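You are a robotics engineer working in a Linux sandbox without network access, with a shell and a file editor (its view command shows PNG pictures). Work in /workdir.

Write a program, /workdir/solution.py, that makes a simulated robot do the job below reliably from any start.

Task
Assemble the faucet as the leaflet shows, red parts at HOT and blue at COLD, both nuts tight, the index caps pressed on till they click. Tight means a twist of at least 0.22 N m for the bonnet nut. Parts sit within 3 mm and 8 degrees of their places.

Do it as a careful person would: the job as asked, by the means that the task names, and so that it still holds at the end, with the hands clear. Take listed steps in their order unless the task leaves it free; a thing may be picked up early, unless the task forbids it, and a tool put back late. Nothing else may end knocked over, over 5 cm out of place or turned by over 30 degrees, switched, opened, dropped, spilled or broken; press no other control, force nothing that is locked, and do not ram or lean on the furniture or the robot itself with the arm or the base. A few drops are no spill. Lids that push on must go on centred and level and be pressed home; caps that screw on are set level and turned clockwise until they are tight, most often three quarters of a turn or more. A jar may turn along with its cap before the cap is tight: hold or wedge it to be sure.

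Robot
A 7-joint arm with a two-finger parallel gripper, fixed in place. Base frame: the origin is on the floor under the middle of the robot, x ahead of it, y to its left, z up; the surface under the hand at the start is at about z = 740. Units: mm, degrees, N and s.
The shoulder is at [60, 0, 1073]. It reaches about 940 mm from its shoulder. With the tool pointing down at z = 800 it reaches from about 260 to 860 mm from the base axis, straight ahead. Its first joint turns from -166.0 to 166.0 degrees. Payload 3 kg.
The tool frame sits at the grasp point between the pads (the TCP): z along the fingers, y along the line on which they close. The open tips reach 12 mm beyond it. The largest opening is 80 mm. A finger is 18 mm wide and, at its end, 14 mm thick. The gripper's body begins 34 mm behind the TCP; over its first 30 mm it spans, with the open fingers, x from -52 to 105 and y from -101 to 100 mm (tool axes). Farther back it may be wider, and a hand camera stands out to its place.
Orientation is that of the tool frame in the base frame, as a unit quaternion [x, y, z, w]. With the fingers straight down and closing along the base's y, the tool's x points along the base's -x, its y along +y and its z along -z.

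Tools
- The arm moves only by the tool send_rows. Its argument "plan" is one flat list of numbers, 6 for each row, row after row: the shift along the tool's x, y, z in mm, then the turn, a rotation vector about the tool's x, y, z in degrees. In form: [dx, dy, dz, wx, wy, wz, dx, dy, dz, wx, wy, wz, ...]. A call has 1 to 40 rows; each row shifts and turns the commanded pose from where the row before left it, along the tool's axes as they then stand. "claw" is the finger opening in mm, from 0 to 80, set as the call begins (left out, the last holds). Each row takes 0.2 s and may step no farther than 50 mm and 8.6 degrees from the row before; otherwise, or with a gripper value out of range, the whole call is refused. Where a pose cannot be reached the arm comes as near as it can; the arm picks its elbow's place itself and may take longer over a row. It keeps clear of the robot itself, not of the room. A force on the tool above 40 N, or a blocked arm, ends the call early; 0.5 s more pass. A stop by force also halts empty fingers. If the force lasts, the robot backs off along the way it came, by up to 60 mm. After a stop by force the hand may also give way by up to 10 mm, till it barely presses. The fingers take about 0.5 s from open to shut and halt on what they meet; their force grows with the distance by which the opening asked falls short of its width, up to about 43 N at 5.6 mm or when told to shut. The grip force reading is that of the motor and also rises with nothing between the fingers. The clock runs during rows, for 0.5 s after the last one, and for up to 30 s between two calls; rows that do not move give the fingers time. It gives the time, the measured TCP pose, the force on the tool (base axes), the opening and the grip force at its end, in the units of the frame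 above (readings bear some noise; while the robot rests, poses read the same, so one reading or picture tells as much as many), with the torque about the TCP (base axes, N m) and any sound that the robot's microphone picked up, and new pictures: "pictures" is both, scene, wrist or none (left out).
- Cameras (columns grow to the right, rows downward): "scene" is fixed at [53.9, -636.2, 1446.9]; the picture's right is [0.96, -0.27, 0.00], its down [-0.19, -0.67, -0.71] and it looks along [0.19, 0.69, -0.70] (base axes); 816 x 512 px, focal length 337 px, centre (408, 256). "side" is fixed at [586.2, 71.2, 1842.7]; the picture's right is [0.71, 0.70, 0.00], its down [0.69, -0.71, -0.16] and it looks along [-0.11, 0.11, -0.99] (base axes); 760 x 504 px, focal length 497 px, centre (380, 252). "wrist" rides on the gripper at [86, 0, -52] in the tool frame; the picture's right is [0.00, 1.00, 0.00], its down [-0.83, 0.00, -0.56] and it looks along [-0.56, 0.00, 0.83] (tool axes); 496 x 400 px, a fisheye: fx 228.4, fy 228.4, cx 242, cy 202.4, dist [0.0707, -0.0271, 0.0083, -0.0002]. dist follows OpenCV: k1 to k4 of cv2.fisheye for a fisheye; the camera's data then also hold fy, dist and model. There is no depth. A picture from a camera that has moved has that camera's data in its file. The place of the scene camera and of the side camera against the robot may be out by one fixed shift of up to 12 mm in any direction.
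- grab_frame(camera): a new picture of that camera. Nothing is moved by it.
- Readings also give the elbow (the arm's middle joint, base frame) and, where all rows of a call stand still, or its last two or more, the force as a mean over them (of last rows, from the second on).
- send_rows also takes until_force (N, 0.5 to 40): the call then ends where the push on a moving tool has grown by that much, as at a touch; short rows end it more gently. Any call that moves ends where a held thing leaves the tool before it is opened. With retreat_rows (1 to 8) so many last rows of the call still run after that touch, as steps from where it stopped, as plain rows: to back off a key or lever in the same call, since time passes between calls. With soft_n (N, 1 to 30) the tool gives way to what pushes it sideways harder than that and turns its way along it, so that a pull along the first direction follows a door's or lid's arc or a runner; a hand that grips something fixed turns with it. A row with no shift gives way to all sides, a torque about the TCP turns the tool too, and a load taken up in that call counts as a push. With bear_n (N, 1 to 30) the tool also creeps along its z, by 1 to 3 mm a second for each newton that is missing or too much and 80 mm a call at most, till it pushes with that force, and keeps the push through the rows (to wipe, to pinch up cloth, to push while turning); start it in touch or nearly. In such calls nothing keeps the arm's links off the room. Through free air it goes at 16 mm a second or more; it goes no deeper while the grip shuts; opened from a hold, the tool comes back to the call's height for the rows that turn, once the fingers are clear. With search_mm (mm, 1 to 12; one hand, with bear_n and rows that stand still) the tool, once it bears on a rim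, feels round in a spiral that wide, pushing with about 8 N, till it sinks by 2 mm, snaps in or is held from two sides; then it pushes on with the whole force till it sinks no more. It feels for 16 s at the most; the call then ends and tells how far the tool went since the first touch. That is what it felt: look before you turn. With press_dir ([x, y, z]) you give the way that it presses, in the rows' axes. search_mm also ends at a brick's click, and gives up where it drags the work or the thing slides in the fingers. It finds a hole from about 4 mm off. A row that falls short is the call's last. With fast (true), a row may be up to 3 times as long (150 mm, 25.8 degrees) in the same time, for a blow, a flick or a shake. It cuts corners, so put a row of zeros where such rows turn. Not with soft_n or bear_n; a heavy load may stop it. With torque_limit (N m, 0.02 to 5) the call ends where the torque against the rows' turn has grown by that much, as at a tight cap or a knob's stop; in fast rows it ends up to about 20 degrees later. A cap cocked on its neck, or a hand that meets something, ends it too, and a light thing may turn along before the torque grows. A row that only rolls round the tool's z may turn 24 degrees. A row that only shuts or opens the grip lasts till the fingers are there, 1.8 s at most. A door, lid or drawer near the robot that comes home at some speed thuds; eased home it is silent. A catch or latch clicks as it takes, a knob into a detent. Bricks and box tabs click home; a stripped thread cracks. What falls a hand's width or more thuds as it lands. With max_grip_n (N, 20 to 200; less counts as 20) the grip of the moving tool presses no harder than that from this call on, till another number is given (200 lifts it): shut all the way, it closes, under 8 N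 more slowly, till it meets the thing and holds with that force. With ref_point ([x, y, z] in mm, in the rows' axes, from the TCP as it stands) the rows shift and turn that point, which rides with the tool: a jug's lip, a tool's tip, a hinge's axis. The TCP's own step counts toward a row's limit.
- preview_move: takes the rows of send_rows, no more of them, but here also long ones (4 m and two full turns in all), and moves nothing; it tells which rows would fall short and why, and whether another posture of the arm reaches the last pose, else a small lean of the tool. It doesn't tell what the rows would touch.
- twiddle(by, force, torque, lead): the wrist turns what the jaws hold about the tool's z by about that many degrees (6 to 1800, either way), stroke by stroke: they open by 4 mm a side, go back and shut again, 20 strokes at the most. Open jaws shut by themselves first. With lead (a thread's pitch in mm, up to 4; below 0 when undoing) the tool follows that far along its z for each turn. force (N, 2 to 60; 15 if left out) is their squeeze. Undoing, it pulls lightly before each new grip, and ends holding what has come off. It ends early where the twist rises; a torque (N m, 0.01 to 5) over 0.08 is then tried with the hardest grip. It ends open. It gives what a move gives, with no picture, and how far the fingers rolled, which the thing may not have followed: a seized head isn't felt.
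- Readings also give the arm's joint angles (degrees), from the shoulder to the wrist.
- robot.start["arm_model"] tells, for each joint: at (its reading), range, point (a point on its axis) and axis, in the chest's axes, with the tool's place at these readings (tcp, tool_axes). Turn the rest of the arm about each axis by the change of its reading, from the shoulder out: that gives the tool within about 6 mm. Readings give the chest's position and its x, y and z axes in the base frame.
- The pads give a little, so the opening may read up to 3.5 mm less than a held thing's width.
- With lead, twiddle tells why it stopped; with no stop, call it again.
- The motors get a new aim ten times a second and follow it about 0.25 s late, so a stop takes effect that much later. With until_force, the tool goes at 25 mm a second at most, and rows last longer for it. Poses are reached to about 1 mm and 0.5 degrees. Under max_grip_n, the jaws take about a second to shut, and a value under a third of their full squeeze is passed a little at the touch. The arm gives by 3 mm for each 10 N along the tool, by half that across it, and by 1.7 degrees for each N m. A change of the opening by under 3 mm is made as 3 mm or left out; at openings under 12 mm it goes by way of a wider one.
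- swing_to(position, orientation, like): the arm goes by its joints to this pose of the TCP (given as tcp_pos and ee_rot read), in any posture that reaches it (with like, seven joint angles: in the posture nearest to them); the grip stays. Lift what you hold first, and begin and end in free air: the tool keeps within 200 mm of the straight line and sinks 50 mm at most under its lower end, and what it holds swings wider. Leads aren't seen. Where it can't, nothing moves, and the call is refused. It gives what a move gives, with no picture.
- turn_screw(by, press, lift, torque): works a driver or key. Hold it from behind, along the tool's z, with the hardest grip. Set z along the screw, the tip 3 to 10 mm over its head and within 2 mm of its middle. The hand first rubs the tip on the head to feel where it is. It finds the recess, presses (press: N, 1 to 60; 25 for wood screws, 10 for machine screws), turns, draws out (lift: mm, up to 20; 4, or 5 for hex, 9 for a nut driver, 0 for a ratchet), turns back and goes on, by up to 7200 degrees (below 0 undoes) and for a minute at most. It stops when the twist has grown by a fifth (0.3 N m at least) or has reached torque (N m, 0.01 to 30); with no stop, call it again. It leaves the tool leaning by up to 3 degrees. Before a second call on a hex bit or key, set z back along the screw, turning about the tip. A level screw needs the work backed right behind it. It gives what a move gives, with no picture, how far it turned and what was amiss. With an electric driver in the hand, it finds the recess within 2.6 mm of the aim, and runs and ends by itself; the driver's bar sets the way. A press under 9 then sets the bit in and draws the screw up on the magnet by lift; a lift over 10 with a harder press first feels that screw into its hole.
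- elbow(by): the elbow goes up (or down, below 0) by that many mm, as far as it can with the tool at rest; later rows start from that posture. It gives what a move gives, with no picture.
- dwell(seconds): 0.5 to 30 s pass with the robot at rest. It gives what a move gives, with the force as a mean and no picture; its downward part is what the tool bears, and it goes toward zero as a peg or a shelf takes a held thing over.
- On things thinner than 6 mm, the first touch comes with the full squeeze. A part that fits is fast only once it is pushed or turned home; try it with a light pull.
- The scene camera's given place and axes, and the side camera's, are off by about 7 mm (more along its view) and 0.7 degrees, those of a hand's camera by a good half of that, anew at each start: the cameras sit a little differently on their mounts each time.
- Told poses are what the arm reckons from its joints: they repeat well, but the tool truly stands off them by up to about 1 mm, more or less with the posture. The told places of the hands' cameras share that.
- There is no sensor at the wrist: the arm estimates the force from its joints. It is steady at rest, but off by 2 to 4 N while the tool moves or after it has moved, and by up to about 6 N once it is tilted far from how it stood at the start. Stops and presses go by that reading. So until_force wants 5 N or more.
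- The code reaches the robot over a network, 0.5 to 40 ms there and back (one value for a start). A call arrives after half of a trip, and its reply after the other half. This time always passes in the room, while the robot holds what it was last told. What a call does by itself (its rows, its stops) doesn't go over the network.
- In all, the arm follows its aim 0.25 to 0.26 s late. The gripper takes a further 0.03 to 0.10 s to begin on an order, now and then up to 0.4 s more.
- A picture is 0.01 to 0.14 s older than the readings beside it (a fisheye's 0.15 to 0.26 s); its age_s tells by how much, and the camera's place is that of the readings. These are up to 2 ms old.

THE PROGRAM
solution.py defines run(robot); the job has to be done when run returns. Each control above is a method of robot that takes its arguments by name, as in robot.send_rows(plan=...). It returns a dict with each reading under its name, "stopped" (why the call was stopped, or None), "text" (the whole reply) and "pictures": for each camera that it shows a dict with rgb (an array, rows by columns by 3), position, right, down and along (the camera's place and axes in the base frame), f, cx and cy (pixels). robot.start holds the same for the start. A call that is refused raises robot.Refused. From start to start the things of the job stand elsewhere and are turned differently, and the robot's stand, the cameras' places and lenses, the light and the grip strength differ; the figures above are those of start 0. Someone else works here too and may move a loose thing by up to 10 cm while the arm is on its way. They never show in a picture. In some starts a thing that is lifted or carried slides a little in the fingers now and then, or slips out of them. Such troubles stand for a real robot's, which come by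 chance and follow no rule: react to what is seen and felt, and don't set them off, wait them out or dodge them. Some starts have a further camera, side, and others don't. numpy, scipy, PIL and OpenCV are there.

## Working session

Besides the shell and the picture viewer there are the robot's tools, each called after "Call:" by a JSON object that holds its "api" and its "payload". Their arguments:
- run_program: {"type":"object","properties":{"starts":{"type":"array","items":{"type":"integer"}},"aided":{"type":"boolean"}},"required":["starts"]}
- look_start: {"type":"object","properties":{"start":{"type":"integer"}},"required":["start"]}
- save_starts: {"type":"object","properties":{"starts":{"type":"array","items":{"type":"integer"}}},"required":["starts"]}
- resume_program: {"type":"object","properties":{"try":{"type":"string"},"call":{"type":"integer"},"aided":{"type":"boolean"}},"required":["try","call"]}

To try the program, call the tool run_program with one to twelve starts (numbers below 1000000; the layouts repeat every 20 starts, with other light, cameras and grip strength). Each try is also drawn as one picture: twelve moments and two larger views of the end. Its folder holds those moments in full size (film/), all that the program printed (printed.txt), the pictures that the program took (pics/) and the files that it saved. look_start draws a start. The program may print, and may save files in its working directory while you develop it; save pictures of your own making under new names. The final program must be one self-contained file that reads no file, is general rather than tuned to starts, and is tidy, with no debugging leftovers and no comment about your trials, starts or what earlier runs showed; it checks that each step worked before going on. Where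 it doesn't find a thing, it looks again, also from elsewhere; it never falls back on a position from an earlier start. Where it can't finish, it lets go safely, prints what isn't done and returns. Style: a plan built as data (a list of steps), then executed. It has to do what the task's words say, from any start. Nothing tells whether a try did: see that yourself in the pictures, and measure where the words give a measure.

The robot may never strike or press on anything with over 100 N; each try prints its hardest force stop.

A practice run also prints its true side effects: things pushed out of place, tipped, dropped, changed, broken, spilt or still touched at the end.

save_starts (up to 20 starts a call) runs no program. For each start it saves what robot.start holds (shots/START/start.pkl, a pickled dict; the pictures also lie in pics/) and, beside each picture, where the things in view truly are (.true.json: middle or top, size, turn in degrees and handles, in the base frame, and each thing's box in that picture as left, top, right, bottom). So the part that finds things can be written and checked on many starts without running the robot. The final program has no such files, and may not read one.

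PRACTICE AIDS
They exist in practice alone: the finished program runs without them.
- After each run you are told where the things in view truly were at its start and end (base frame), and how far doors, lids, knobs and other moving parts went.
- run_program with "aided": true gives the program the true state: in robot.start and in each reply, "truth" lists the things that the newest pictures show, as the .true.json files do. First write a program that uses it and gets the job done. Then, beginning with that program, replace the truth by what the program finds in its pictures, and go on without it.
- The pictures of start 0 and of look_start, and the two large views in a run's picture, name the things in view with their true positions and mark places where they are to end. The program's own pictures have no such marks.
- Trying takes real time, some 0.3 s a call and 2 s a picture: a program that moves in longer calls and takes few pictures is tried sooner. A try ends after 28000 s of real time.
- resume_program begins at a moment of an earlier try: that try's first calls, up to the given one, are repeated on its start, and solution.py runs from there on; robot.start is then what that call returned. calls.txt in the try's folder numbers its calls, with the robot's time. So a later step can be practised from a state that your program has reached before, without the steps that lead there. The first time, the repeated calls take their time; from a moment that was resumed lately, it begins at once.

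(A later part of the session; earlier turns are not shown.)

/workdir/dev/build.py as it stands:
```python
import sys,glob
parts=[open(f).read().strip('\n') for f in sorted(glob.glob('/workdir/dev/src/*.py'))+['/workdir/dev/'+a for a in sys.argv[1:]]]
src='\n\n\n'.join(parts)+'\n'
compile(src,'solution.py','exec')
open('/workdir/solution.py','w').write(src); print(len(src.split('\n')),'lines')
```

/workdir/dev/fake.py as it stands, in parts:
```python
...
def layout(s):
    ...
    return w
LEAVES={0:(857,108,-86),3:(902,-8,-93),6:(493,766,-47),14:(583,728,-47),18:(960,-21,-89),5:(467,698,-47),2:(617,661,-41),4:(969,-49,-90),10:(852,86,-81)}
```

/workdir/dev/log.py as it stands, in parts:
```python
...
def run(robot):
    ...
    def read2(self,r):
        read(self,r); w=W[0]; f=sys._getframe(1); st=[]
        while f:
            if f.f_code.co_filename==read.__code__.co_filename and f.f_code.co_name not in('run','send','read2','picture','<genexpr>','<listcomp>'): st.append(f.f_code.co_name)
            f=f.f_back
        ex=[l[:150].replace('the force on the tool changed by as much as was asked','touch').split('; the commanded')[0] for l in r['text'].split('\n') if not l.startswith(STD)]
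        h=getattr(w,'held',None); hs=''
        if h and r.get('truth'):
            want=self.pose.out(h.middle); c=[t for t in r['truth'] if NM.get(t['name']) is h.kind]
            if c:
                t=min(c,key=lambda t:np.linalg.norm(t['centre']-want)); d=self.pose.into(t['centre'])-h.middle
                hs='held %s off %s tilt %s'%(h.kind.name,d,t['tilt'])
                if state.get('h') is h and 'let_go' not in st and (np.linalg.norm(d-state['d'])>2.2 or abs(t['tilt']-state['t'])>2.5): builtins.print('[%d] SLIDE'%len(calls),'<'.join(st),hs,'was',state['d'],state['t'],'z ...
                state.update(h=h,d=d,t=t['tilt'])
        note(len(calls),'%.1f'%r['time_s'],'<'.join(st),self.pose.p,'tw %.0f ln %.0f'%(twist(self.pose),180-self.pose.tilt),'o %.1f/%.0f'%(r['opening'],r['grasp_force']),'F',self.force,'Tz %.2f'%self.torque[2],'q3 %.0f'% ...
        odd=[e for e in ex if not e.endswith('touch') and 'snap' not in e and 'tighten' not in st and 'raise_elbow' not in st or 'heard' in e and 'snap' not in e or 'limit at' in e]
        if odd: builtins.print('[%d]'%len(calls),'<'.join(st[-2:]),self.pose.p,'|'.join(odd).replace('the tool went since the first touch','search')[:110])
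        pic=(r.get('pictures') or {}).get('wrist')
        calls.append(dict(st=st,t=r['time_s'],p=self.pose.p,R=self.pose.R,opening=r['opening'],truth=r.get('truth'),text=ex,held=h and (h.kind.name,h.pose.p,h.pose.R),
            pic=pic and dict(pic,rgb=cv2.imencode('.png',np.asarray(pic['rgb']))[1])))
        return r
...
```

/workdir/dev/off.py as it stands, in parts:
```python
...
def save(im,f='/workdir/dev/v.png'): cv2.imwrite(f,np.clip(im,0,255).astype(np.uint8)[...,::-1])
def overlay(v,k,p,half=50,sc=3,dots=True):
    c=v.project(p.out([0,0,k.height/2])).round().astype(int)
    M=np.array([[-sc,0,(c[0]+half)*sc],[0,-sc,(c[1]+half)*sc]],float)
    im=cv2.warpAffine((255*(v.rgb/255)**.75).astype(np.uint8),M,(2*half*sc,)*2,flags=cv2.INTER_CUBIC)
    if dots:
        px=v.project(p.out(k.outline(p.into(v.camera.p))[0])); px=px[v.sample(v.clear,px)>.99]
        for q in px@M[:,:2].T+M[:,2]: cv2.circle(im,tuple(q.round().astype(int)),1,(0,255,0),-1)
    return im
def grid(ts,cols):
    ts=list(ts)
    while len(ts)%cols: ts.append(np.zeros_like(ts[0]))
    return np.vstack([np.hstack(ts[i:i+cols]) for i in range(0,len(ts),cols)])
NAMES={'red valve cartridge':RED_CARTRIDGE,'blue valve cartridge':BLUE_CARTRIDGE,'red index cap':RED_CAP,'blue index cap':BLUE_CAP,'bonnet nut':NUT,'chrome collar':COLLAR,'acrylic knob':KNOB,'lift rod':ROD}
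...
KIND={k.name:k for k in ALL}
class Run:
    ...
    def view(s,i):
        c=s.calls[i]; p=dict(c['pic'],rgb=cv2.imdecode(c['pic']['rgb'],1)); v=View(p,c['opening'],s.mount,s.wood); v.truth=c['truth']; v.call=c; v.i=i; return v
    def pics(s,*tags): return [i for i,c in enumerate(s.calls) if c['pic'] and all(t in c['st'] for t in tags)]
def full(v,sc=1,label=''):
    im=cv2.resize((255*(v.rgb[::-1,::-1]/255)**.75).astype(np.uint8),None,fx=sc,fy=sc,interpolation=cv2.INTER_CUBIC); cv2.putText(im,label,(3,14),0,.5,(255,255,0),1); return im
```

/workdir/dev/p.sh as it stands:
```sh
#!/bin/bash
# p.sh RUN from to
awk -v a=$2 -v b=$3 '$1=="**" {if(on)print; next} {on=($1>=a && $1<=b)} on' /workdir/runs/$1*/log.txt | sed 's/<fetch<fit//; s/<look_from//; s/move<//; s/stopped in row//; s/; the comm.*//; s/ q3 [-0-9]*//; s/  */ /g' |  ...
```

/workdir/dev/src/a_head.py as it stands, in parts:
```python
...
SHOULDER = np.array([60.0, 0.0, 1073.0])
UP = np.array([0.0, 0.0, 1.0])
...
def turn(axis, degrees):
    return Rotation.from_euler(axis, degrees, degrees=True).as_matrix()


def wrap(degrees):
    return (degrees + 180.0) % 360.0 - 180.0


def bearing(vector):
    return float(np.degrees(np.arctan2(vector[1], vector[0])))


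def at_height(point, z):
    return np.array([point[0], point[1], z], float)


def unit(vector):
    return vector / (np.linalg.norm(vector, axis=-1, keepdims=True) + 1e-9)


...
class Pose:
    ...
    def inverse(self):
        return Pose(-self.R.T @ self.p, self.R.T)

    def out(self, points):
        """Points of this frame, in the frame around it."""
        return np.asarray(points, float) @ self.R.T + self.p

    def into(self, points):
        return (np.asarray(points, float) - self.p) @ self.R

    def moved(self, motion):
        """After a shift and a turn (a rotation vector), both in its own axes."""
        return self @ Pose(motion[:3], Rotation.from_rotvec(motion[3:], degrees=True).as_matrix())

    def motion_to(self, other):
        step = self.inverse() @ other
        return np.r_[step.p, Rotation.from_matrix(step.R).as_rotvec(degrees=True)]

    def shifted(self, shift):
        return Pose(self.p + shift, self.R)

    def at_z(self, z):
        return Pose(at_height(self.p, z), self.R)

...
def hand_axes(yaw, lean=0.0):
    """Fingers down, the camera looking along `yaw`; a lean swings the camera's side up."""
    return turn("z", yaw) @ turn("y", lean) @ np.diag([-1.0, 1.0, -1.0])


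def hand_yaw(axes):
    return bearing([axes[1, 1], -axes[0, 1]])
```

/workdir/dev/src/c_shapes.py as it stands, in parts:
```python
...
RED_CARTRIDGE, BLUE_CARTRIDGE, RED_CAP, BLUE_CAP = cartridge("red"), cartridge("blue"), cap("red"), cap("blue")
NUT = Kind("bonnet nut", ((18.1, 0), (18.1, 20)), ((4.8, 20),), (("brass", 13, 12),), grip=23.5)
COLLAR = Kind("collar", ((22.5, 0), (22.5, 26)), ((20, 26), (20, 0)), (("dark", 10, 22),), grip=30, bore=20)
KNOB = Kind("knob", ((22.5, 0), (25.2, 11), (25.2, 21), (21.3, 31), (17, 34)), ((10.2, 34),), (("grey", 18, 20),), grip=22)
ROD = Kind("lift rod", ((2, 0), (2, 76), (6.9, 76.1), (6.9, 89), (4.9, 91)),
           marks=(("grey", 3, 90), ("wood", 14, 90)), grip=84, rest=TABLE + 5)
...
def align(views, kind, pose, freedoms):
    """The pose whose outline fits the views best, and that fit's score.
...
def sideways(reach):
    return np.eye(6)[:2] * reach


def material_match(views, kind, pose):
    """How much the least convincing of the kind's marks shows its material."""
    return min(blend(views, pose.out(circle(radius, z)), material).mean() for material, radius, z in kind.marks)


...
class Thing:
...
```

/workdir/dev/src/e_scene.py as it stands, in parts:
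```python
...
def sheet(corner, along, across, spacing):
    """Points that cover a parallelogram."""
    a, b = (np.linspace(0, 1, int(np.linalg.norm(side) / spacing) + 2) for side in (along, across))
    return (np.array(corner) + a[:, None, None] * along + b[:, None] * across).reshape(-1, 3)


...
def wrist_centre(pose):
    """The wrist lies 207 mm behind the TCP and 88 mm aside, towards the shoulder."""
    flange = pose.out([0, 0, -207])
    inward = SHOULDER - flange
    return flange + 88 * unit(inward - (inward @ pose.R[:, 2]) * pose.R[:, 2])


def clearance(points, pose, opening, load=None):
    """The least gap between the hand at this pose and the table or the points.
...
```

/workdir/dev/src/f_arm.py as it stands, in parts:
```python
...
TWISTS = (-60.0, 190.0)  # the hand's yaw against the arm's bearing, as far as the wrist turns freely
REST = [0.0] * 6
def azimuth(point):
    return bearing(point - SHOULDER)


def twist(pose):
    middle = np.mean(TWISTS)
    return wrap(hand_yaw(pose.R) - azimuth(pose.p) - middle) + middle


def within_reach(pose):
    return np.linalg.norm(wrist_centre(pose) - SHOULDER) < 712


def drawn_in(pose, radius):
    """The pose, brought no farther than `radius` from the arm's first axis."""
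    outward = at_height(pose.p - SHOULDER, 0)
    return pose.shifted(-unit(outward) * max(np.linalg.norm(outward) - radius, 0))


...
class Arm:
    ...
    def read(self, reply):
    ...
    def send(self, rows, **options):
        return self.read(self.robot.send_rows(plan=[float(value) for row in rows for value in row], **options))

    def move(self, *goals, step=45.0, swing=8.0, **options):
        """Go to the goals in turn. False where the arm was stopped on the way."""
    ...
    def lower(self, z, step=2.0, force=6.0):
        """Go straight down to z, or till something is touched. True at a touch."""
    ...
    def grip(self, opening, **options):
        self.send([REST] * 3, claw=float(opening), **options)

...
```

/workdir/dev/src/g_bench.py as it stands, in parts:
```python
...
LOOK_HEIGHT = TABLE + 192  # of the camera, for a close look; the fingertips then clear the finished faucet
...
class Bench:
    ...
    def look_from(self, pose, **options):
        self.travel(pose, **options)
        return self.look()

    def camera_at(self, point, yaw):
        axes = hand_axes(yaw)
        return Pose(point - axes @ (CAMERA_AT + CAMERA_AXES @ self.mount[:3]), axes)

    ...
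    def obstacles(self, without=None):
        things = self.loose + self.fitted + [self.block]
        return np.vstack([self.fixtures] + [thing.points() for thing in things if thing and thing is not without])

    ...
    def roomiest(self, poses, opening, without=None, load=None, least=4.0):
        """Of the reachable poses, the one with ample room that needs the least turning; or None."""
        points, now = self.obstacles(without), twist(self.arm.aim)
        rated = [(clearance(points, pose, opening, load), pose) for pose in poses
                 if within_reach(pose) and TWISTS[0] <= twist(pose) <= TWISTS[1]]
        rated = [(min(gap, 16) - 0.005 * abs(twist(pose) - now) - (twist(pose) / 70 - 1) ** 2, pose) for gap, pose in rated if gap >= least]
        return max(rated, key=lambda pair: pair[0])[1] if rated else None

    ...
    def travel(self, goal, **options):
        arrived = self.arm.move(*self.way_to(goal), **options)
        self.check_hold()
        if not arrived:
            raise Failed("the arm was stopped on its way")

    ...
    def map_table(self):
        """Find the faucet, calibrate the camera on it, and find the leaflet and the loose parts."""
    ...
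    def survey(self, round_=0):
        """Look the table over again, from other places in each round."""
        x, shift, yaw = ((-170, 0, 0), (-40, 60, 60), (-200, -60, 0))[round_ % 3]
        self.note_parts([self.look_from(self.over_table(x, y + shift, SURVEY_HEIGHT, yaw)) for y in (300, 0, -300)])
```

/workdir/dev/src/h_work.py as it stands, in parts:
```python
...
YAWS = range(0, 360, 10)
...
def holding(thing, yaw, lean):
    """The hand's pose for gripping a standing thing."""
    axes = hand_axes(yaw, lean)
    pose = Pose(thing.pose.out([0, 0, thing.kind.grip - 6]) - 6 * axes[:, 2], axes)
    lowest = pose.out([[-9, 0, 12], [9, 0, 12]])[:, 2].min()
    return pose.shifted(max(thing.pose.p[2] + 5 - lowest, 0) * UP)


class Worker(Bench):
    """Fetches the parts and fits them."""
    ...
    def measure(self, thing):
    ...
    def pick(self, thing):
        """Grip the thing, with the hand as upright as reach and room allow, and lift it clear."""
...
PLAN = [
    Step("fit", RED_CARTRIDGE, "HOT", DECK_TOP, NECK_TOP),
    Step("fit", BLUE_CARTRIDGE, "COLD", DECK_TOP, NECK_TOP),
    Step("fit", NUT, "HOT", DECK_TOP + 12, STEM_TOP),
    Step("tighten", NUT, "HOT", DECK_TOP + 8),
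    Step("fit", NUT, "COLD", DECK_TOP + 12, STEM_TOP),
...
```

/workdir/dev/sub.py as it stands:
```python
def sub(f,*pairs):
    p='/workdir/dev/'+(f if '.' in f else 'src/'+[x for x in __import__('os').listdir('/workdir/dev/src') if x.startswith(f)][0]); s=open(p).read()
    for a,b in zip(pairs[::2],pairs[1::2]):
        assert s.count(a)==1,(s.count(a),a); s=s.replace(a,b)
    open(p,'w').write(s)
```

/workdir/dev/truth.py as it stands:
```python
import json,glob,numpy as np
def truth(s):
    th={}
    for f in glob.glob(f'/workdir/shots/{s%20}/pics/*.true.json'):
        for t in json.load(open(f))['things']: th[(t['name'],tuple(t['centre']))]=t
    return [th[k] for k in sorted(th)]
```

```bash
cd /workdir/dev; cat > e.py <<'E'
from sub import sub
sub('e','''((-11, 14), (-34, 27))]
    return np.array(fingers + [[[-32, -101, -100], [32, 101, -34]], [[-52, -22, -100], [0, 22, -34]],
                               [[0, -20, -100], [105, 20, -38]], [[-55, -90, -260], [55, 90, -100]]], float)''',
'''((-11, 14), (-34, 18))]
    return np.array(fingers + [[[-18, -98, -70], [18, 98, -34]], [[-32, -101, -100], [105, 101, -70]][:0] or [[-32, -101, -100], [32, 101, -70]],
                               [[-54, -22, -100], [0, 22, -43]], [[0, -20, -100], [105, 20, -68]],
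                               [[62, -20, -100], [105, 20, -45]], [[-55, -90, -260], [55, 90, -100]]], float)'''.replace('[[-32, -101, -100], [105, 101, -70]][:0] or ',''))
E
python e.py
python - <<'E'
import re
s=open('/workdir/dev/fake.py').read()
s=s.replace("FR={3:","FR={4:(740,40,0),3:").replace("LEAVES={","LEAVES={7:(775,411,-39),9:(530,682,-39),12:(760,-532,-127),13:(724,640,-50),")
open('/workdir/dev/fake.py','w').write(s)
E
cat > t14.py <<'E'
from fake import *
for s in range(20):
    w=layout(s); out=[]
    w.fitted=[Thing(k,Pose(at_height(w.faucet.out([0,y,0]),z))) for y in (51,-51) for k,z in ((RED_CARTRIDGE,787),(KNOB,815),(COLLAR,787))]
    for t in w.loose:
        pts=w.obstacles(t)
        best={}
        for lean in (0,15,25,35,45):
            g=[clearance(pts,p,t.kind.width+10) for yaw in range(0,360,5) for way in {1,-1 if lean else 1} for p in [holding(t,yaw,lean*way)] if within_reach(p) and TWISTS[0]<=twist(p)<=TWISTS[1]]
            best[lean]=round(max(g),1) if g else None
            if g and max(g)>=4: break
        if len(best)>1: out.append((t.kind.name,w.faucet.into(t.pose.p)[:2].round().tolist(),[None if b is None else float(b) for b in best.values()]))
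    print(s,w.faucet.p[:2].round(),'leaf' if w.leaflet else 'NOLEAF',out)
E
time python t14.py
```

```text
0 [590. 190.] leaf [('bonnet nut', [100.0, 366.0], [None, None, 8.3])]
1 [ 590. -110.] leaf [('knob', [59.0, -444.0], [None, 7.9])]
2 [389. 516.] leaf [('bonnet nut', [129.0, 254.0], [None, 9.4])]
3 [690.  90.] leaf [('knob', [-123.0, -44.0], [0.0, 7.9]), ('bonnet nut', [56.0, 362.0], [None, 9.4]), ('bonnet nut', [211.0, 162.0], [None, None, None, -9.3, 0.0])]
4 [740.  40.] leaf [('knob', [-149.0, -20.0], [3.9, 7.9]), ('blue cartridge', [154.0, 268.0], [None, None, None, None, 4.7])]
5 [354. 481.] leaf []
6 [354. 622.] leaf [('blue cartridge', [-134.0, 399.0], [None, 35.9]), ('bonnet nut', [-18.0, 286.0], [None, 9.4]), ('bonnet nut', [30.0, 221.0], [None, 9.4])]
7 [566. 339.] leaf [('red cartridge', [210.0, 243.0], [None, 35.9])]
8 [354. 481.] leaf []
9 [354. 481.] leaf []
10 [590. 140.] leaf [('bonnet nut', [98.0, 346.0], [None, 9.4])]
11 [640.  90.] NOLEAF [('collar', [-125.0, -45.0], [0.8, 11.7])]
12 [ 516. -389.] leaf [('collar', [-85.0, 51.0], [0.0, 0.0, 0.0, 0.0, 4.2])]
13 [495. 481.] leaf [('knob', [101.0, -303.0], [None, 7.9]), ('collar', [-83.0, -49.0], [0.0, 0.0, 0.0, 0.0, 0.0])]
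14 [354. 552.] leaf []
15 [640. 140.] NOLEAF []
16 [590. 140.] NOLEAF [('knob', [-86.0, 87.0], [0.0, 2.6, 6.3])]
17 [318. 516.] leaf [('bonnet nut', [140.0, 274.0], [None, 9.4]), ('red cartridge', [57.0, 370.0], [None, 35.9])]
18 [740.  90.] leaf [('blue cartridge', [68.0, 371.0], [None, None, None, 33.9]), ('collar', [83.0, 244.0], [None, 15.9])]
19 [318. 587.] NOLEAF []
real	0m12.499s
user	0m12.469s
sys	0m0.160s
```

```bash
cd /workdir/dev; cat > t17.py <<'E'
from fake import *
def case(s,kind,xy,move=False):
    w=layout(s)
    w.fitted=[Thing(k,Pose(at_height(w.faucet.out([0,y,0]),z))) for y in (51,-51) for k,z in ((RED_CARTRIDGE,787),(KNOB,815),(COLLAR,787))]
    t=min((t for t in w.loose if t.kind is kind),key=lambda t:np.linalg.norm(w.faucet.into(t.pose.p)[:2]-xy))
    if move: t.pose=Pose(at_height(w.faucet.out([*xy,0]),740)); w.loose=[t]
    pts=w.obstacles(t); print(s,kind.name,xy)
    for back in (0,8,12,16):
        row=[]
        for lean in (25,35,45,52):
            g=[(clearance(pts,p,t.kind.width+10),yaw) for yaw in range(0,360,5) for p in [holding(t,yaw,lean).shifted(-back*turn('z',yaw)[:,0])] if within_reach(p) and TWISTS[0]<=twist(p)<=TWISTS[1]]
            row.append('%5.1f@%4d'%(max(g)[0],wrap(max(g)[1]-bearing(w.faucet.R[:,0]))) if g else '    -     ')
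        print('  ',back,*row)
case(3,NUT,(211,162)); case(12,COLLAR,(-85,51)); case(13,COLLAR,(-83,-49)); case(4,BLUE_CARTRIDGE,(154,268))
for k,xy in ((COLLAR,(-110,0)),(COLLAR,(-90,20)),(KNOB,(-90,45)),(RED_CAP,(-85,30)),(RED_CAP,(-100,0)),(NUT,(-85,35))): case(11,k,xy,True)
E
time python t17.py
```

```text
3 bonnet nut (211, 162)
   0     -       -9.3@-175   0.0@ 165 -13.6@ 160
   8     -          -      -23.1@-180 -21.5@ 170
   12     -          -          -          -     
   16     -          -          -          -     
12 collar (-85, 51)
   0   0.0@  40   0.0@  40   4.2@ 165   8.0@ 170
   8   0.0@  40   0.0@  40   0.0@  40   2.0@ 175
   12   0.0@  40   0.0@  40   0.0@  40   0.0@  40
   16   0.0@  40   0.0@  40   0.0@  40   0.0@  40
13 collar (-83, -49)
   0   0.0@ -50   0.0@ -50   0.0@ -50   5.8@-175
   8   0.0@ -50   0.0@ -50   0.0@ -50   0.9@-175
   12   0.0@ -50   0.0@ -50   0.0@ -50   0.0@ -50
   16   0.0@ -50   0.0@ -50   0.0@ -50   0.0@ -50
4 blue cartridge (154, 268)
   0     -          -        4.7@-160   0.8@-150
   8     -          -          -        1.3@-150
   12     -          -          -          -     
   16     -          -          -          -     
11 collar (-110, 0)
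   0   0.8@-180   8.8@-180  13.4@-170  11.6@-160
   8   0.0@  -5   2.2@-180  10.3@-180  11.6@-160
   12   0.0@  -5   0.0@  -5   7.5@-180  11.6@-175
   16   0.0@  -5   0.0@  -5   4.6@-180  10.5@-180
11 collar (-90, 20)
   0   0.0@  -5   0.0@  -5   4.0@ 160   9.3@ 165
   8   0.0@  -5   0.0@  -5   0.0@  -5   3.9@ 170
   12   0.0@  -5   0.0@  -5   0.0@  -5   1.4@ 170
   16   0.0@  -5   0.0@  -5   0.0@  -5   0.0@  -5
11 knob (-90, 45)
   0   2.5@ 150   5.9@ 160   5.4@-180   3.6@-165
   8   0.0@  -5   1.4@ 155   5.4@ 170   3.6@-175
   12   0.0@  -5   0.0@  -5   2.9@ 170   3.6@-175
   16   0.0@  -5   0.0@  -5   0.1@ 170   3.6@-180
11 red cap (-85, 30)
   0   1.4@ 130   4.6@ 145   5.0@ 175   3.4@-165
   8   0.0@  -5   0.0@  -5   3.4@ 160   3.4@-175
   12   0.0@  -5   0.0@  -5   0.6@ 155   3.4@-180
   16   0.0@  -5   0.0@  -5   0.0@  -5   2.4@ 175
11 red cap (-100, 0)
   0   0.0@  -5   5.0@-180   5.0@-160   3.4@-160
   8   0.0@  -5   0.0@  -5   5.0@-160   3.4@-160
   12   0.0@  -5   0.0@  -5   5.0@-175   3.4@-160
   16   0.0@  -5   0.0@  -5   3.5@-180   3.4@-160
11 bonnet nut (-85, 35)
   0   0.0@  -5   2.1@ 150   6.9@ 165   5.1@-175
   8   0.0@  -5   0.0@  -5   1.5@ 165   5.1@-180
   12   0.0@  -5   0.0@  -5   0.0@  -5   3.2@ 175
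   16   0.0@  -5   0.0@  -5   0.0@  -5   0.7@ 175
real	0m7.940s
user	0m8.035s
sys	0m0.084s
```

```bash
cd /workdir/dev; sed -i 's/shifted(-back/shifted(back/' t17.py; python t17.py
```

```text
3 bonnet nut (211, 162)
   0     -       -9.3@-175   0.0@ 165 -13.6@ 160
   8     -        0.0@ 175   0.0@ 165  -6.7@ 155
   12     -        0.0@ 175   0.0@ 165  -6.3@ 155
   16   0.0@-155   0.0@ 175   1.8@ 155  -5.7@ 155
12 collar (-85, 51)
   0   0.0@  40   0.0@  40   4.2@ 165   8.0@ 170
   8   4.2@ 150   6.2@ 160  11.1@ 165  11.6@ 175
   12   6.1@ 150   9.5@ 160  13.4@ 165  11.6@-180
   16   9.2@ 150  12.8@ 160  13.4@ 170  11.6@-180
13 collar (-83, -49)
   0   0.0@ -50   0.0@ -50   0.0@ -50   5.8@-175
   8   0.0@ -50   0.0@ -50   4.9@-175  10.7@-175
   12   0.0@ -50   0.0@ -50   7.7@-175  11.6@-175
   16   0.0@ -50   2.6@-175  10.6@-175  11.6@-175
4 blue cartridge (154, 268)
   0     -          -        4.7@-160   0.8@-150
   8     -       33.9@-165   4.5@-160   1.1@-150
   12     -       33.9@-170  10.7@ 165   0.9@-150
   16     -       33.9@-170  10.5@ 165   0.6@-150
11 collar (-110, 0)
   0   0.8@-180   8.8@-180  13.4@-170  11.6@-160
   8   8.1@-180  13.9@-175  13.4@-160  11.6@-160
   12  11.7@-180  13.9@-160  13.4@-160  11.6@-160
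   16  14.8@-180  13.9@-160  13.4@-160  11.6@-160
11 collar (-90, 20)
   0   0.0@  -5   0.0@  -5   4.0@ 160   9.3@ 165
   8   0.5@ 130   4.5@ 145  10.3@ 155  11.6@-180
   12   2.4@ 135   8.0@ 145  13.3@ 155  11.6@-170
   16   5.8@ 135  10.5@ 145  13.4@ 175  11.6@-165
11 knob (-90, 45)
   0   2.5@ 150   5.9@ 160   5.4@-180   3.6@-165
   8   6.8@ 150   5.9@ 170   5.4@-170   3.6@-155
   12   6.8@ 155   5.9@-180   5.4@-165   3.6@-155
   16   6.8@ 165   5.9@-180   5.4@-165   3.6@-160
11 red cap (-85, 30)
   0   1.4@ 130   4.6@ 145   5.0@ 175   3.4@-165
   8   5.0@ 135   5.0@ 160   5.0@-175   3.4@-160
   12   5.0@ 145   5.0@ 170   5.0@-165   3.4@-160
   16   5.0@ 150   5.0@-180   5.0@-160   3.4@-160
11 red cap (-100, 0)
   0   0.0@  -5   5.0@-180   5.0@-160   3.4@-160
   8   3.1@-180   5.0@-160   5.0@-160   3.4@-160
   12   5.0@-175   5.0@-160   5.0@-160   3.4@-160
   16   5.0@-160   5.0@-160   5.0@-160   3.4@-160
11 bonnet nut (-85, 35)
   0   0.0@  -5   2.1@ 150   6.9@ 165   5.1@-175
   8   3.2@ 145   7.4@ 155   6.9@-180   5.1@-160
   12   6.8@ 145   7.4@ 160   6.9@-175   5.1@-160
   16   8.3@ 145   7.4@ 170   6.9@-170   5.1@-160
```

```bash
cd /workdir/dev; cat > t18.py <<'E'
from fake import *
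w=layout(3)
t=min((t for t in w.loose if t.kind is NUT),key=lambda t:-t.pose.p[0])
print(t.pose.p,w.leaflet.into(t.pose.p))
faces=[sheet([0,-210,0],[193,0,265],[0,420,0],4)]+[sheet([run,210,0],[0,0,run*265/193],[2,0,0],4) for run in range(4,200,4)]
pts=w.leaflet.out(np.vstack(faces))
for reach in (712,715,718):
  for back in (0,8,12,16):
    row=[]
    for lean in (30,35,40,45,50):
        g=[(clearance(pts,p,t.kind.width+10),yaw) for yaw in range(130,200,2) for p in [holding(t,yaw,lean).shifted(back*turn('z',yaw)[:,0])] if np.linalg.norm(wrist_centre(p)-SHOULDER)<reach]
        row.append('%5.1f@%4d'%max(g) if g else '    -     ')
    print(reach,back,*row)
r=Run('021_start23'); print(r.leaflet.p,bearing(r.leaflet.R[:,0]),w.leaflet.p,bearing(w.leaflet.R[:,0]))
for n in glob.glob('/workdir/runs/02[12]_*'):
    r=Run(n); s=int(n.split('start')[1]); L=layout(s%20).leaflet
    if L: print(s,L.motion_to(r.leaflet)[[0,1,5]].round(1),end=' ')
r=Run('021_start23'); ids=r.pics('measure'); print(ids[-4:]); save(grid([full(r.view(i)) for i in (ids[-1],5)],2))
E
python t18.py
```

```text
[901. 252. 740.] [ 81.89 259.59   0.  ]
712 0     -        0.0@ 198   0.0@ 198   0.0@ 198   0.0@ 198
712 8   0.0@ 198   0.0@ 198   0.0@ 198   2.4@ 158   6.1@ 156
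712 12   0.0@ 198   0.0@ 198   1.6@ 160   6.9@ 156   6.7@ 158
712 16   0.0@ 198   0.5@ 162   6.5@ 158   6.9@ 160   6.7@ 162
715 0     -        0.0@ 198   0.0@ 198   0.0@ 198   0.0@ 198
715 8   0.0@ 198   0.0@ 198   0.0@ 198   4.1@ 156   6.7@ 154
715 12   0.0@ 198   0.0@ 198   3.1@ 158   6.9@ 156   6.7@ 158
715 16   0.0@ 198   2.5@ 160   7.1@ 156   6.9@ 160   6.7@ 162
718 0   0.0@ 198   0.0@ 198   0.0@ 198   0.0@ 198   0.0@ 198
718 8   0.0@ 198   0.0@ 198   0.3@ 158   5.7@ 154   6.7@ 154
718 12   0.0@ 198   0.0@ 198   5.0@ 156   6.9@ 156   6.7@ 158
718 16   0.0@ 198   5.6@ 156   7.1@ 156   6.9@ 160   6.7@ 162
[808.7   -4.08 740.  ] -3.937166271566482 [805.63  -2.95 740.  ] -3.0000000000000004
41 [ 3.7 -1.8  0.9] 48 [ 4.5 -2.5 -0.3] 52 [ 3.2 -0.8 -0. ] 53 [ 4.8 -2.1  1.1] 42 [ 7.3  2.7 -0.1] 22 [ 7.2  1.4 -0.1] 23 [ 3.1 -1.  -0.9] 24 [ 6.7 -0.9 -0.2] 44 [ 8.3 -0.4 -0. ] 46 [6.8 1.  0.1] 49 [ 2.8 -0.6 -0.2] 38 [ 6.9  3.1 -1. ] 47 [ 9.8 -0.4 -2.2] 30 [ 2.8 -0.4 -0.8] 40 [5.4 1.4 0.1] [34, 49, 51, 53]
```

View /workdir/dev/v.png

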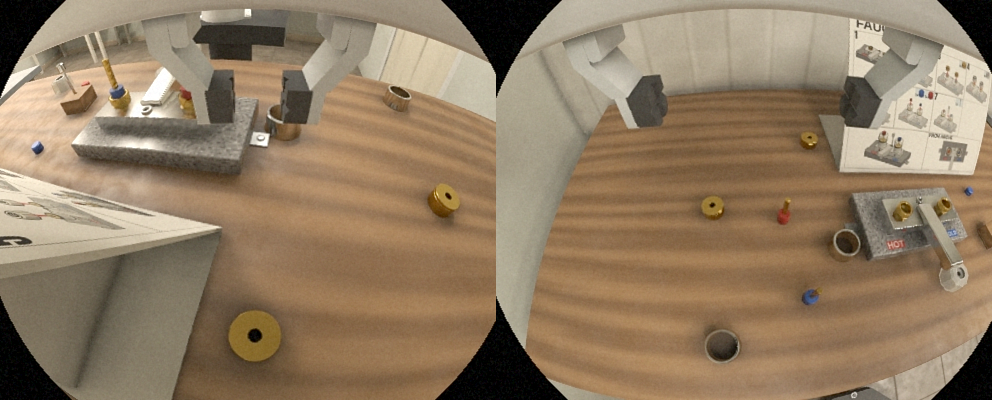

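```bash
cd /workdir/dev
cat > t19.py <<'E'
from off import *
from collections import defaultdict
M=defaultdict(list);H=defaultdict(list);D=defaultdict(list)
for n in sorted(glob.glob('/workdir/runs/02[12]_*')):
    r=Run(n)
    for i in r.pics('measure')+r.pics('pick'):
        c=r.calls[i]
        if c['held']: continue
        v=r.view(i); ts=[t for t in c['truth'] if t['name'] in NAMES and t['centre'][2]<795]
        ref=v.camera.p if 'measure' in c['st'] else c['p']
        t=min(ts,key=lambda t:np.linalg.norm((t['centre']-ref)[:2])); d=np.linalg.norm((t['centre']-ref)[:2])
        if d>25: 
            print('absent',n[-7:],i,c['st'][2],t['name'],round(d)); continue
        k=NAMES[t['name']]; p,s=align([v],k,Pose(at_height(t['centre'],k.rest)),sideways(5))
        (M if 'measure' in c['st'] else H)[k.name].append((s,material_match([v],k,p),*(v.tool.R.T@(p.p-at_height(t['centre'],k.rest)))[:2]))
for T in (M,H):
    for k,a in T.items(): a=np.array(a); print('%15s'%k,len(a),'outline',np.percentile(a[:,0],[0,10,50]),'mat',np.percentile(a[:,1],[0,10,50]),'err',a[:,2:].mean(0),a[:,2:].std(0))
    print()
E
time python t19.py
```

```text
absent start22 220 measure acrylic knob 59
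absent start22 218 pick acrylic knob 60
absent start31 142 measure chrome collar 56
absent start31 158 measure chrome collar 56
absent start31 140 pick chrome collar 59
absent start38 108 measure bonnet nut 73
absent start38 106 pick bonnet nut 73
absent start40 243 measure blue index cap 76
absent start41 142 measure chrome collar 85
absent start41 158 measure chrome collar 85
absent start41 140 pick chrome collar 85
absent start44 34 measure bonnet nut 33
absent start46 130 measure bonnet nut 50
absent start46 128 pick bonnet nut 49
  red cartridge 17 outline [0.28 0.3  0.31] mat [0.66 0.78 0.86] err [0.36 0.04] [0.58 0.61]
 blue cartridge 19 outline [0.35 0.37 0.37] mat [0.76 0.78 0.91] err [ 0.48 -0.16] [0.71 0.62]
     bonnet nut 41 outline [0.27 0.31 0.32] mat [1. 1. 1.] err [ 0.29 -0.08] [0.6  0.75]
         collar 56 outline [0.1  0.1  0.25] mat [0.03 0.12 0.57] err [-0.32 -1.08] [0.84 1.19]
           knob 22 outline [0.15 0.16 0.18] mat [1. 1. 1.] err [0.37 0.02] [0.63 0.57]
        red cap 9 outline [0.24 0.25 0.27] mat [1. 1. 1.] err [0.62 0.25] [0.57 0.54]
       blue cap 12 outline [0.29 0.29 0.3 ] mat [1. 1. 1.] err [0.59 0.17] [0.45 0.6 ]
       lift rod 9 outline [0.21 0.23 0.25] mat [0.98 0.99 1.  ] err [ 0.34 -1.67] [1.14 0.55]

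  red cartridge 17 outline [0.2  0.2  0.23] mat [0.59 0.62 0.7 ] err [-0.45  0.06] [0.63 0.63]
 blue cartridge 20 outline [0.2  0.21 0.23] mat [0.71 0.78 0.82] err [-0.37 -0.34] [0.82 0.53]
     bonnet nut 36 outline [0.26 0.27 0.29] mat [0.84 0.9  0.96] err [ 0.82 -0.12] [0.79 0.78]
         collar 24 outline [0.22 0.23 0.24] mat [0.42 0.51 0.7 ] err [1.06 0.32] [0.78 0.77]
           knob 21 outline [0.1  0.11 0.11] mat [0.99 1.   1.  ] err [-0.83  0.03] [1.37 0.86]
        red cap 9 outline [0.23 0.23 0.24] mat [0.93 0.94 0.98] err [ 0.66 -0.05] [0.7 0.7]
       blue cap 12 outline [0.23 0.23 0.26] mat [0.94 0.95 0.97] err [ 0.7  -0.06] [0.48 0.63]
       lift rod 9 outline [0.09 0.1  0.11] mat [0.84 0.96 1.  ] err [-0.13 -1.68] [1.27 0.54]

real	0m12.256s
user	0m12.154s
sys	0m0.320s
```

```bash
cd /workdir/dev; cat > t20.py <<'E'
from off import *
from collections import defaultdict
D=defaultdict(list); ts=[]
for n in sorted(glob.glob('/workdir/runs/02[12]_*')):
    r=Run(n); g=None
    for i,c in enumerate(r.calls):
        if c['pic'] and c['held']:
            k=KIND[c['held'][0]]; v=r.view(i); h=Pose(*c['held'][1:])
            # freedoms in the tool frame, about the TCP
            def fit(v):
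                base=v.tool@h; F=[]
                for m in ([6,0,0,0,0,0],[0,0,8,0,0,0],[0,0,0,0,10,0]): F.append(base.motion_to(v.tool.moved(np.array(m,float))@h))
                p,s=align([v],k,base,np.array(F)); return p,s,v.tool.motion_to(p@h.inverse())[[0,2,4]]
            p,s,m=fit(v)
            if 'pick' in c['st']: g=(m,s,v,p)
            else:
                D[k.name].append([*g[0],*(m-g[0]),g[1],s])
                if n.endswith('49') and len(ts)<24 and len(D[k.name])%2==(0 if 'cap' not in k.name and 'cart' not in k.name and 'rod' not in k.name else len(D[k.name])%2): ts+=[overlay(g[2],k,g[3],100,1.5),overlay(v,k,p,100,1.5)] if 0 else [overlay(g[2],k,g[3],100,1),overlay(v,k,p,100,1)]
for k,a in D.items(): a=np.array(a); print('%15s'%k,len(a),'abs',a[:,:3].mean(0),a[:,:3].std(0),'diff',a[:,3:6].mean(0),a[:,3:6].std(0),np.abs(a[:,3:6]).max(0),'score',a[:,6:].min(0))
save(cv2.resize(grid(ts,6),None,fx=1.2,fy=1.2))
E
time python t20.py
```

```text
  red cartridge 16 abs [-4.57  0.67  2.69] [1.88 1.22 1.68] diff [-1.8   0.93  0.59] [1.76 1.24 2.2 ] [5.43 2.92 4.73] score [0.19 0.2 ]
 blue cartridge 16 abs [-4.88 -0.34  4.39] [1.67 1.26 2.89] diff [-1.27  0.94  0.96] [1.83 1.21 2.77] [6.87 3.12 9.08] score [0.2  0.22]
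     bonnet nut 29 abs [-0.49 -0.01 -2.68] [0.64 0.5  0.33] diff [-0.96  0.58  1.25] [0.52 0.35 1.46] [2.14 1.41 4.15] score [0.27 0.23]
         collar 22 abs [-4.34  2.13  0.25] [0.87 0.6  0.77] diff [ 1.39 -0.5  -1.21] [1.71 0.8  0.99] [4.24 1.94 3.1 ] score [0.23 0.14]
           knob 18 abs [ 5.02 -3.78 -3.52] [1.19 0.91 0.62] diff [-0.78  0.35 -0.31] [1.32 0.52 0.7 ] [3.83 1.48 1.53] score [0.11 0.08]
        red cap 9 abs [-0.88 -0.5  -1.29] [0.88 0.53 0.53] diff [-1.96  1.23  0.57] [0.47 0.38 0.68] [2.39 1.67 1.66] score [0.2  0.21]
       blue cap 9 abs [-0.54 -0.84 -0.48] [0.72 0.66 0.49] diff [-2.92  2.01  0.08] [0.5  0.43 0.44] [3.74 2.8  0.65] score [0.22 0.19]
       lift rod 9 abs [-1.31 -0.92 -4.75] [1.9  1.48 2.77] diff [-0.72  0.74  3.15] [2.18 1.61 4.17] [ 5.9   4.96 10.54] score [0.07 0.13]
real	0m20.226s
user	0m19.362s
sys	0m1.407s
```

View /workdir/dev/v.png

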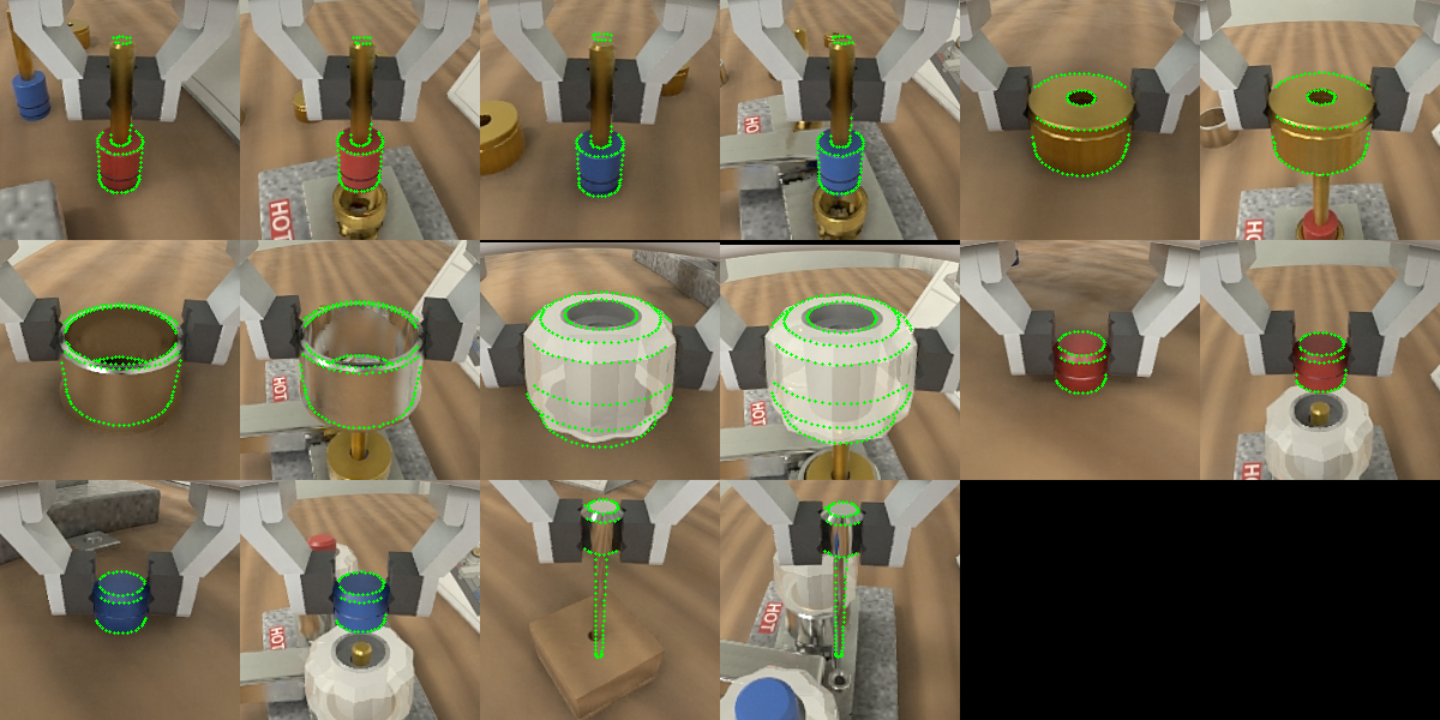

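```bash
cd /workdir/dev; cat > x5.py <<'E'
def run(robot):
    w = Worker(robot, [step.kind for step in PLAN if step.action == "fit"])
    w.map_table(); arm = w.arm
    rng = np.random.default_rng(int(abs(w.faucet.p[0]*1000)))
    NM={'red valve cartridge':RED_CARTRIDGE,'blue valve cartridge':BLUE_CARTRIDGE,'red index cap':RED_CAP,'blue index cap':BLUE_CAP,'bonnet nut':NUT,'chrome collar':COLLAR,'acrylic knob':KNOB,'lift rod':ROD}
    flip = w.faucet.p[0] > 500
    if not flip: print(robot.preview_move(plan=[0,0,-50,0,0,0, 0,0,0,0,-80,0, 600,0,0,0,0,0]))
    for thing in list(w.loose):
        try:
            if not w.measure(thing): continue
            k = thing.kind
            if flip and k.height < 40:
                g = w.roomiest([holding(thing, yaw, 45) for yaw in YAWS if 40 < twist(holding(thing, yaw, 45)) < 140], k.width + 14, thing)
                if g is None: continue
                w.travel(g.shifted(45 * UP), claw=k.width + 14); arm.lower(g.p[2], step=4); arm.grip(0)
                arm.move(g.at_z(890)); arm.move(Pose(arm.aim.p, hand_axes(hand_yaw(g.R), -rng.choice([45, 60, 60]))))
                goal = arm.aim.shifted([0, 0, 3.])
            else:
                w.pick(thing); w.held = None
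                arm.move(arm.aim.at_z(rng.uniform(arm.aim.p[2] - 20, 880)))
                goal = arm.aim.shifted(unit(at_height(w.faucet.p - arm.aim.p, 0)) * rng.choice([0, 0, 60]) + [0, 0, 20])
            at = arm.pose.p
            arm.move(goal, claw=80)
            r = arm.send([REST] * 8, pictures="both")
            ts = [t for t in r['truth'] if NM.get(t['name']) is k]
            if not ts: print(k.name, 'gone'); continue
            t = min(ts, key=lambda t: np.linalg.norm(t['centre'] - at))
            print(k.name, 'from z %.0f moving %.0f' % (at[2], np.linalg.norm((goal.p - at)[:2])), 'went %.0f' % np.linalg.norm((t['centre'] - at)[:2]), 'z', t['centre'][2], 'tilt', t['tilt'])
            arm.move(arm.aim.at_z(900)); arm.move(Pose(arm.aim.p, hand_axes(hand_yaw(arm.aim.R))))
            above = at_height(t['centre'], LOOK_HEIGHT + 20)
            w.look_from(drawn_in(w.camera_at(above, azimuth(above) + 70), 770))
        except Failed as e: print(e)
    w.survey()
E
cat > logq.py <<'E'
E
sed 's/if odd: builtins/if 0: builtins/' log.py > logq.py; python build.py x5.py logq.py
```

```text
1093 lines
```

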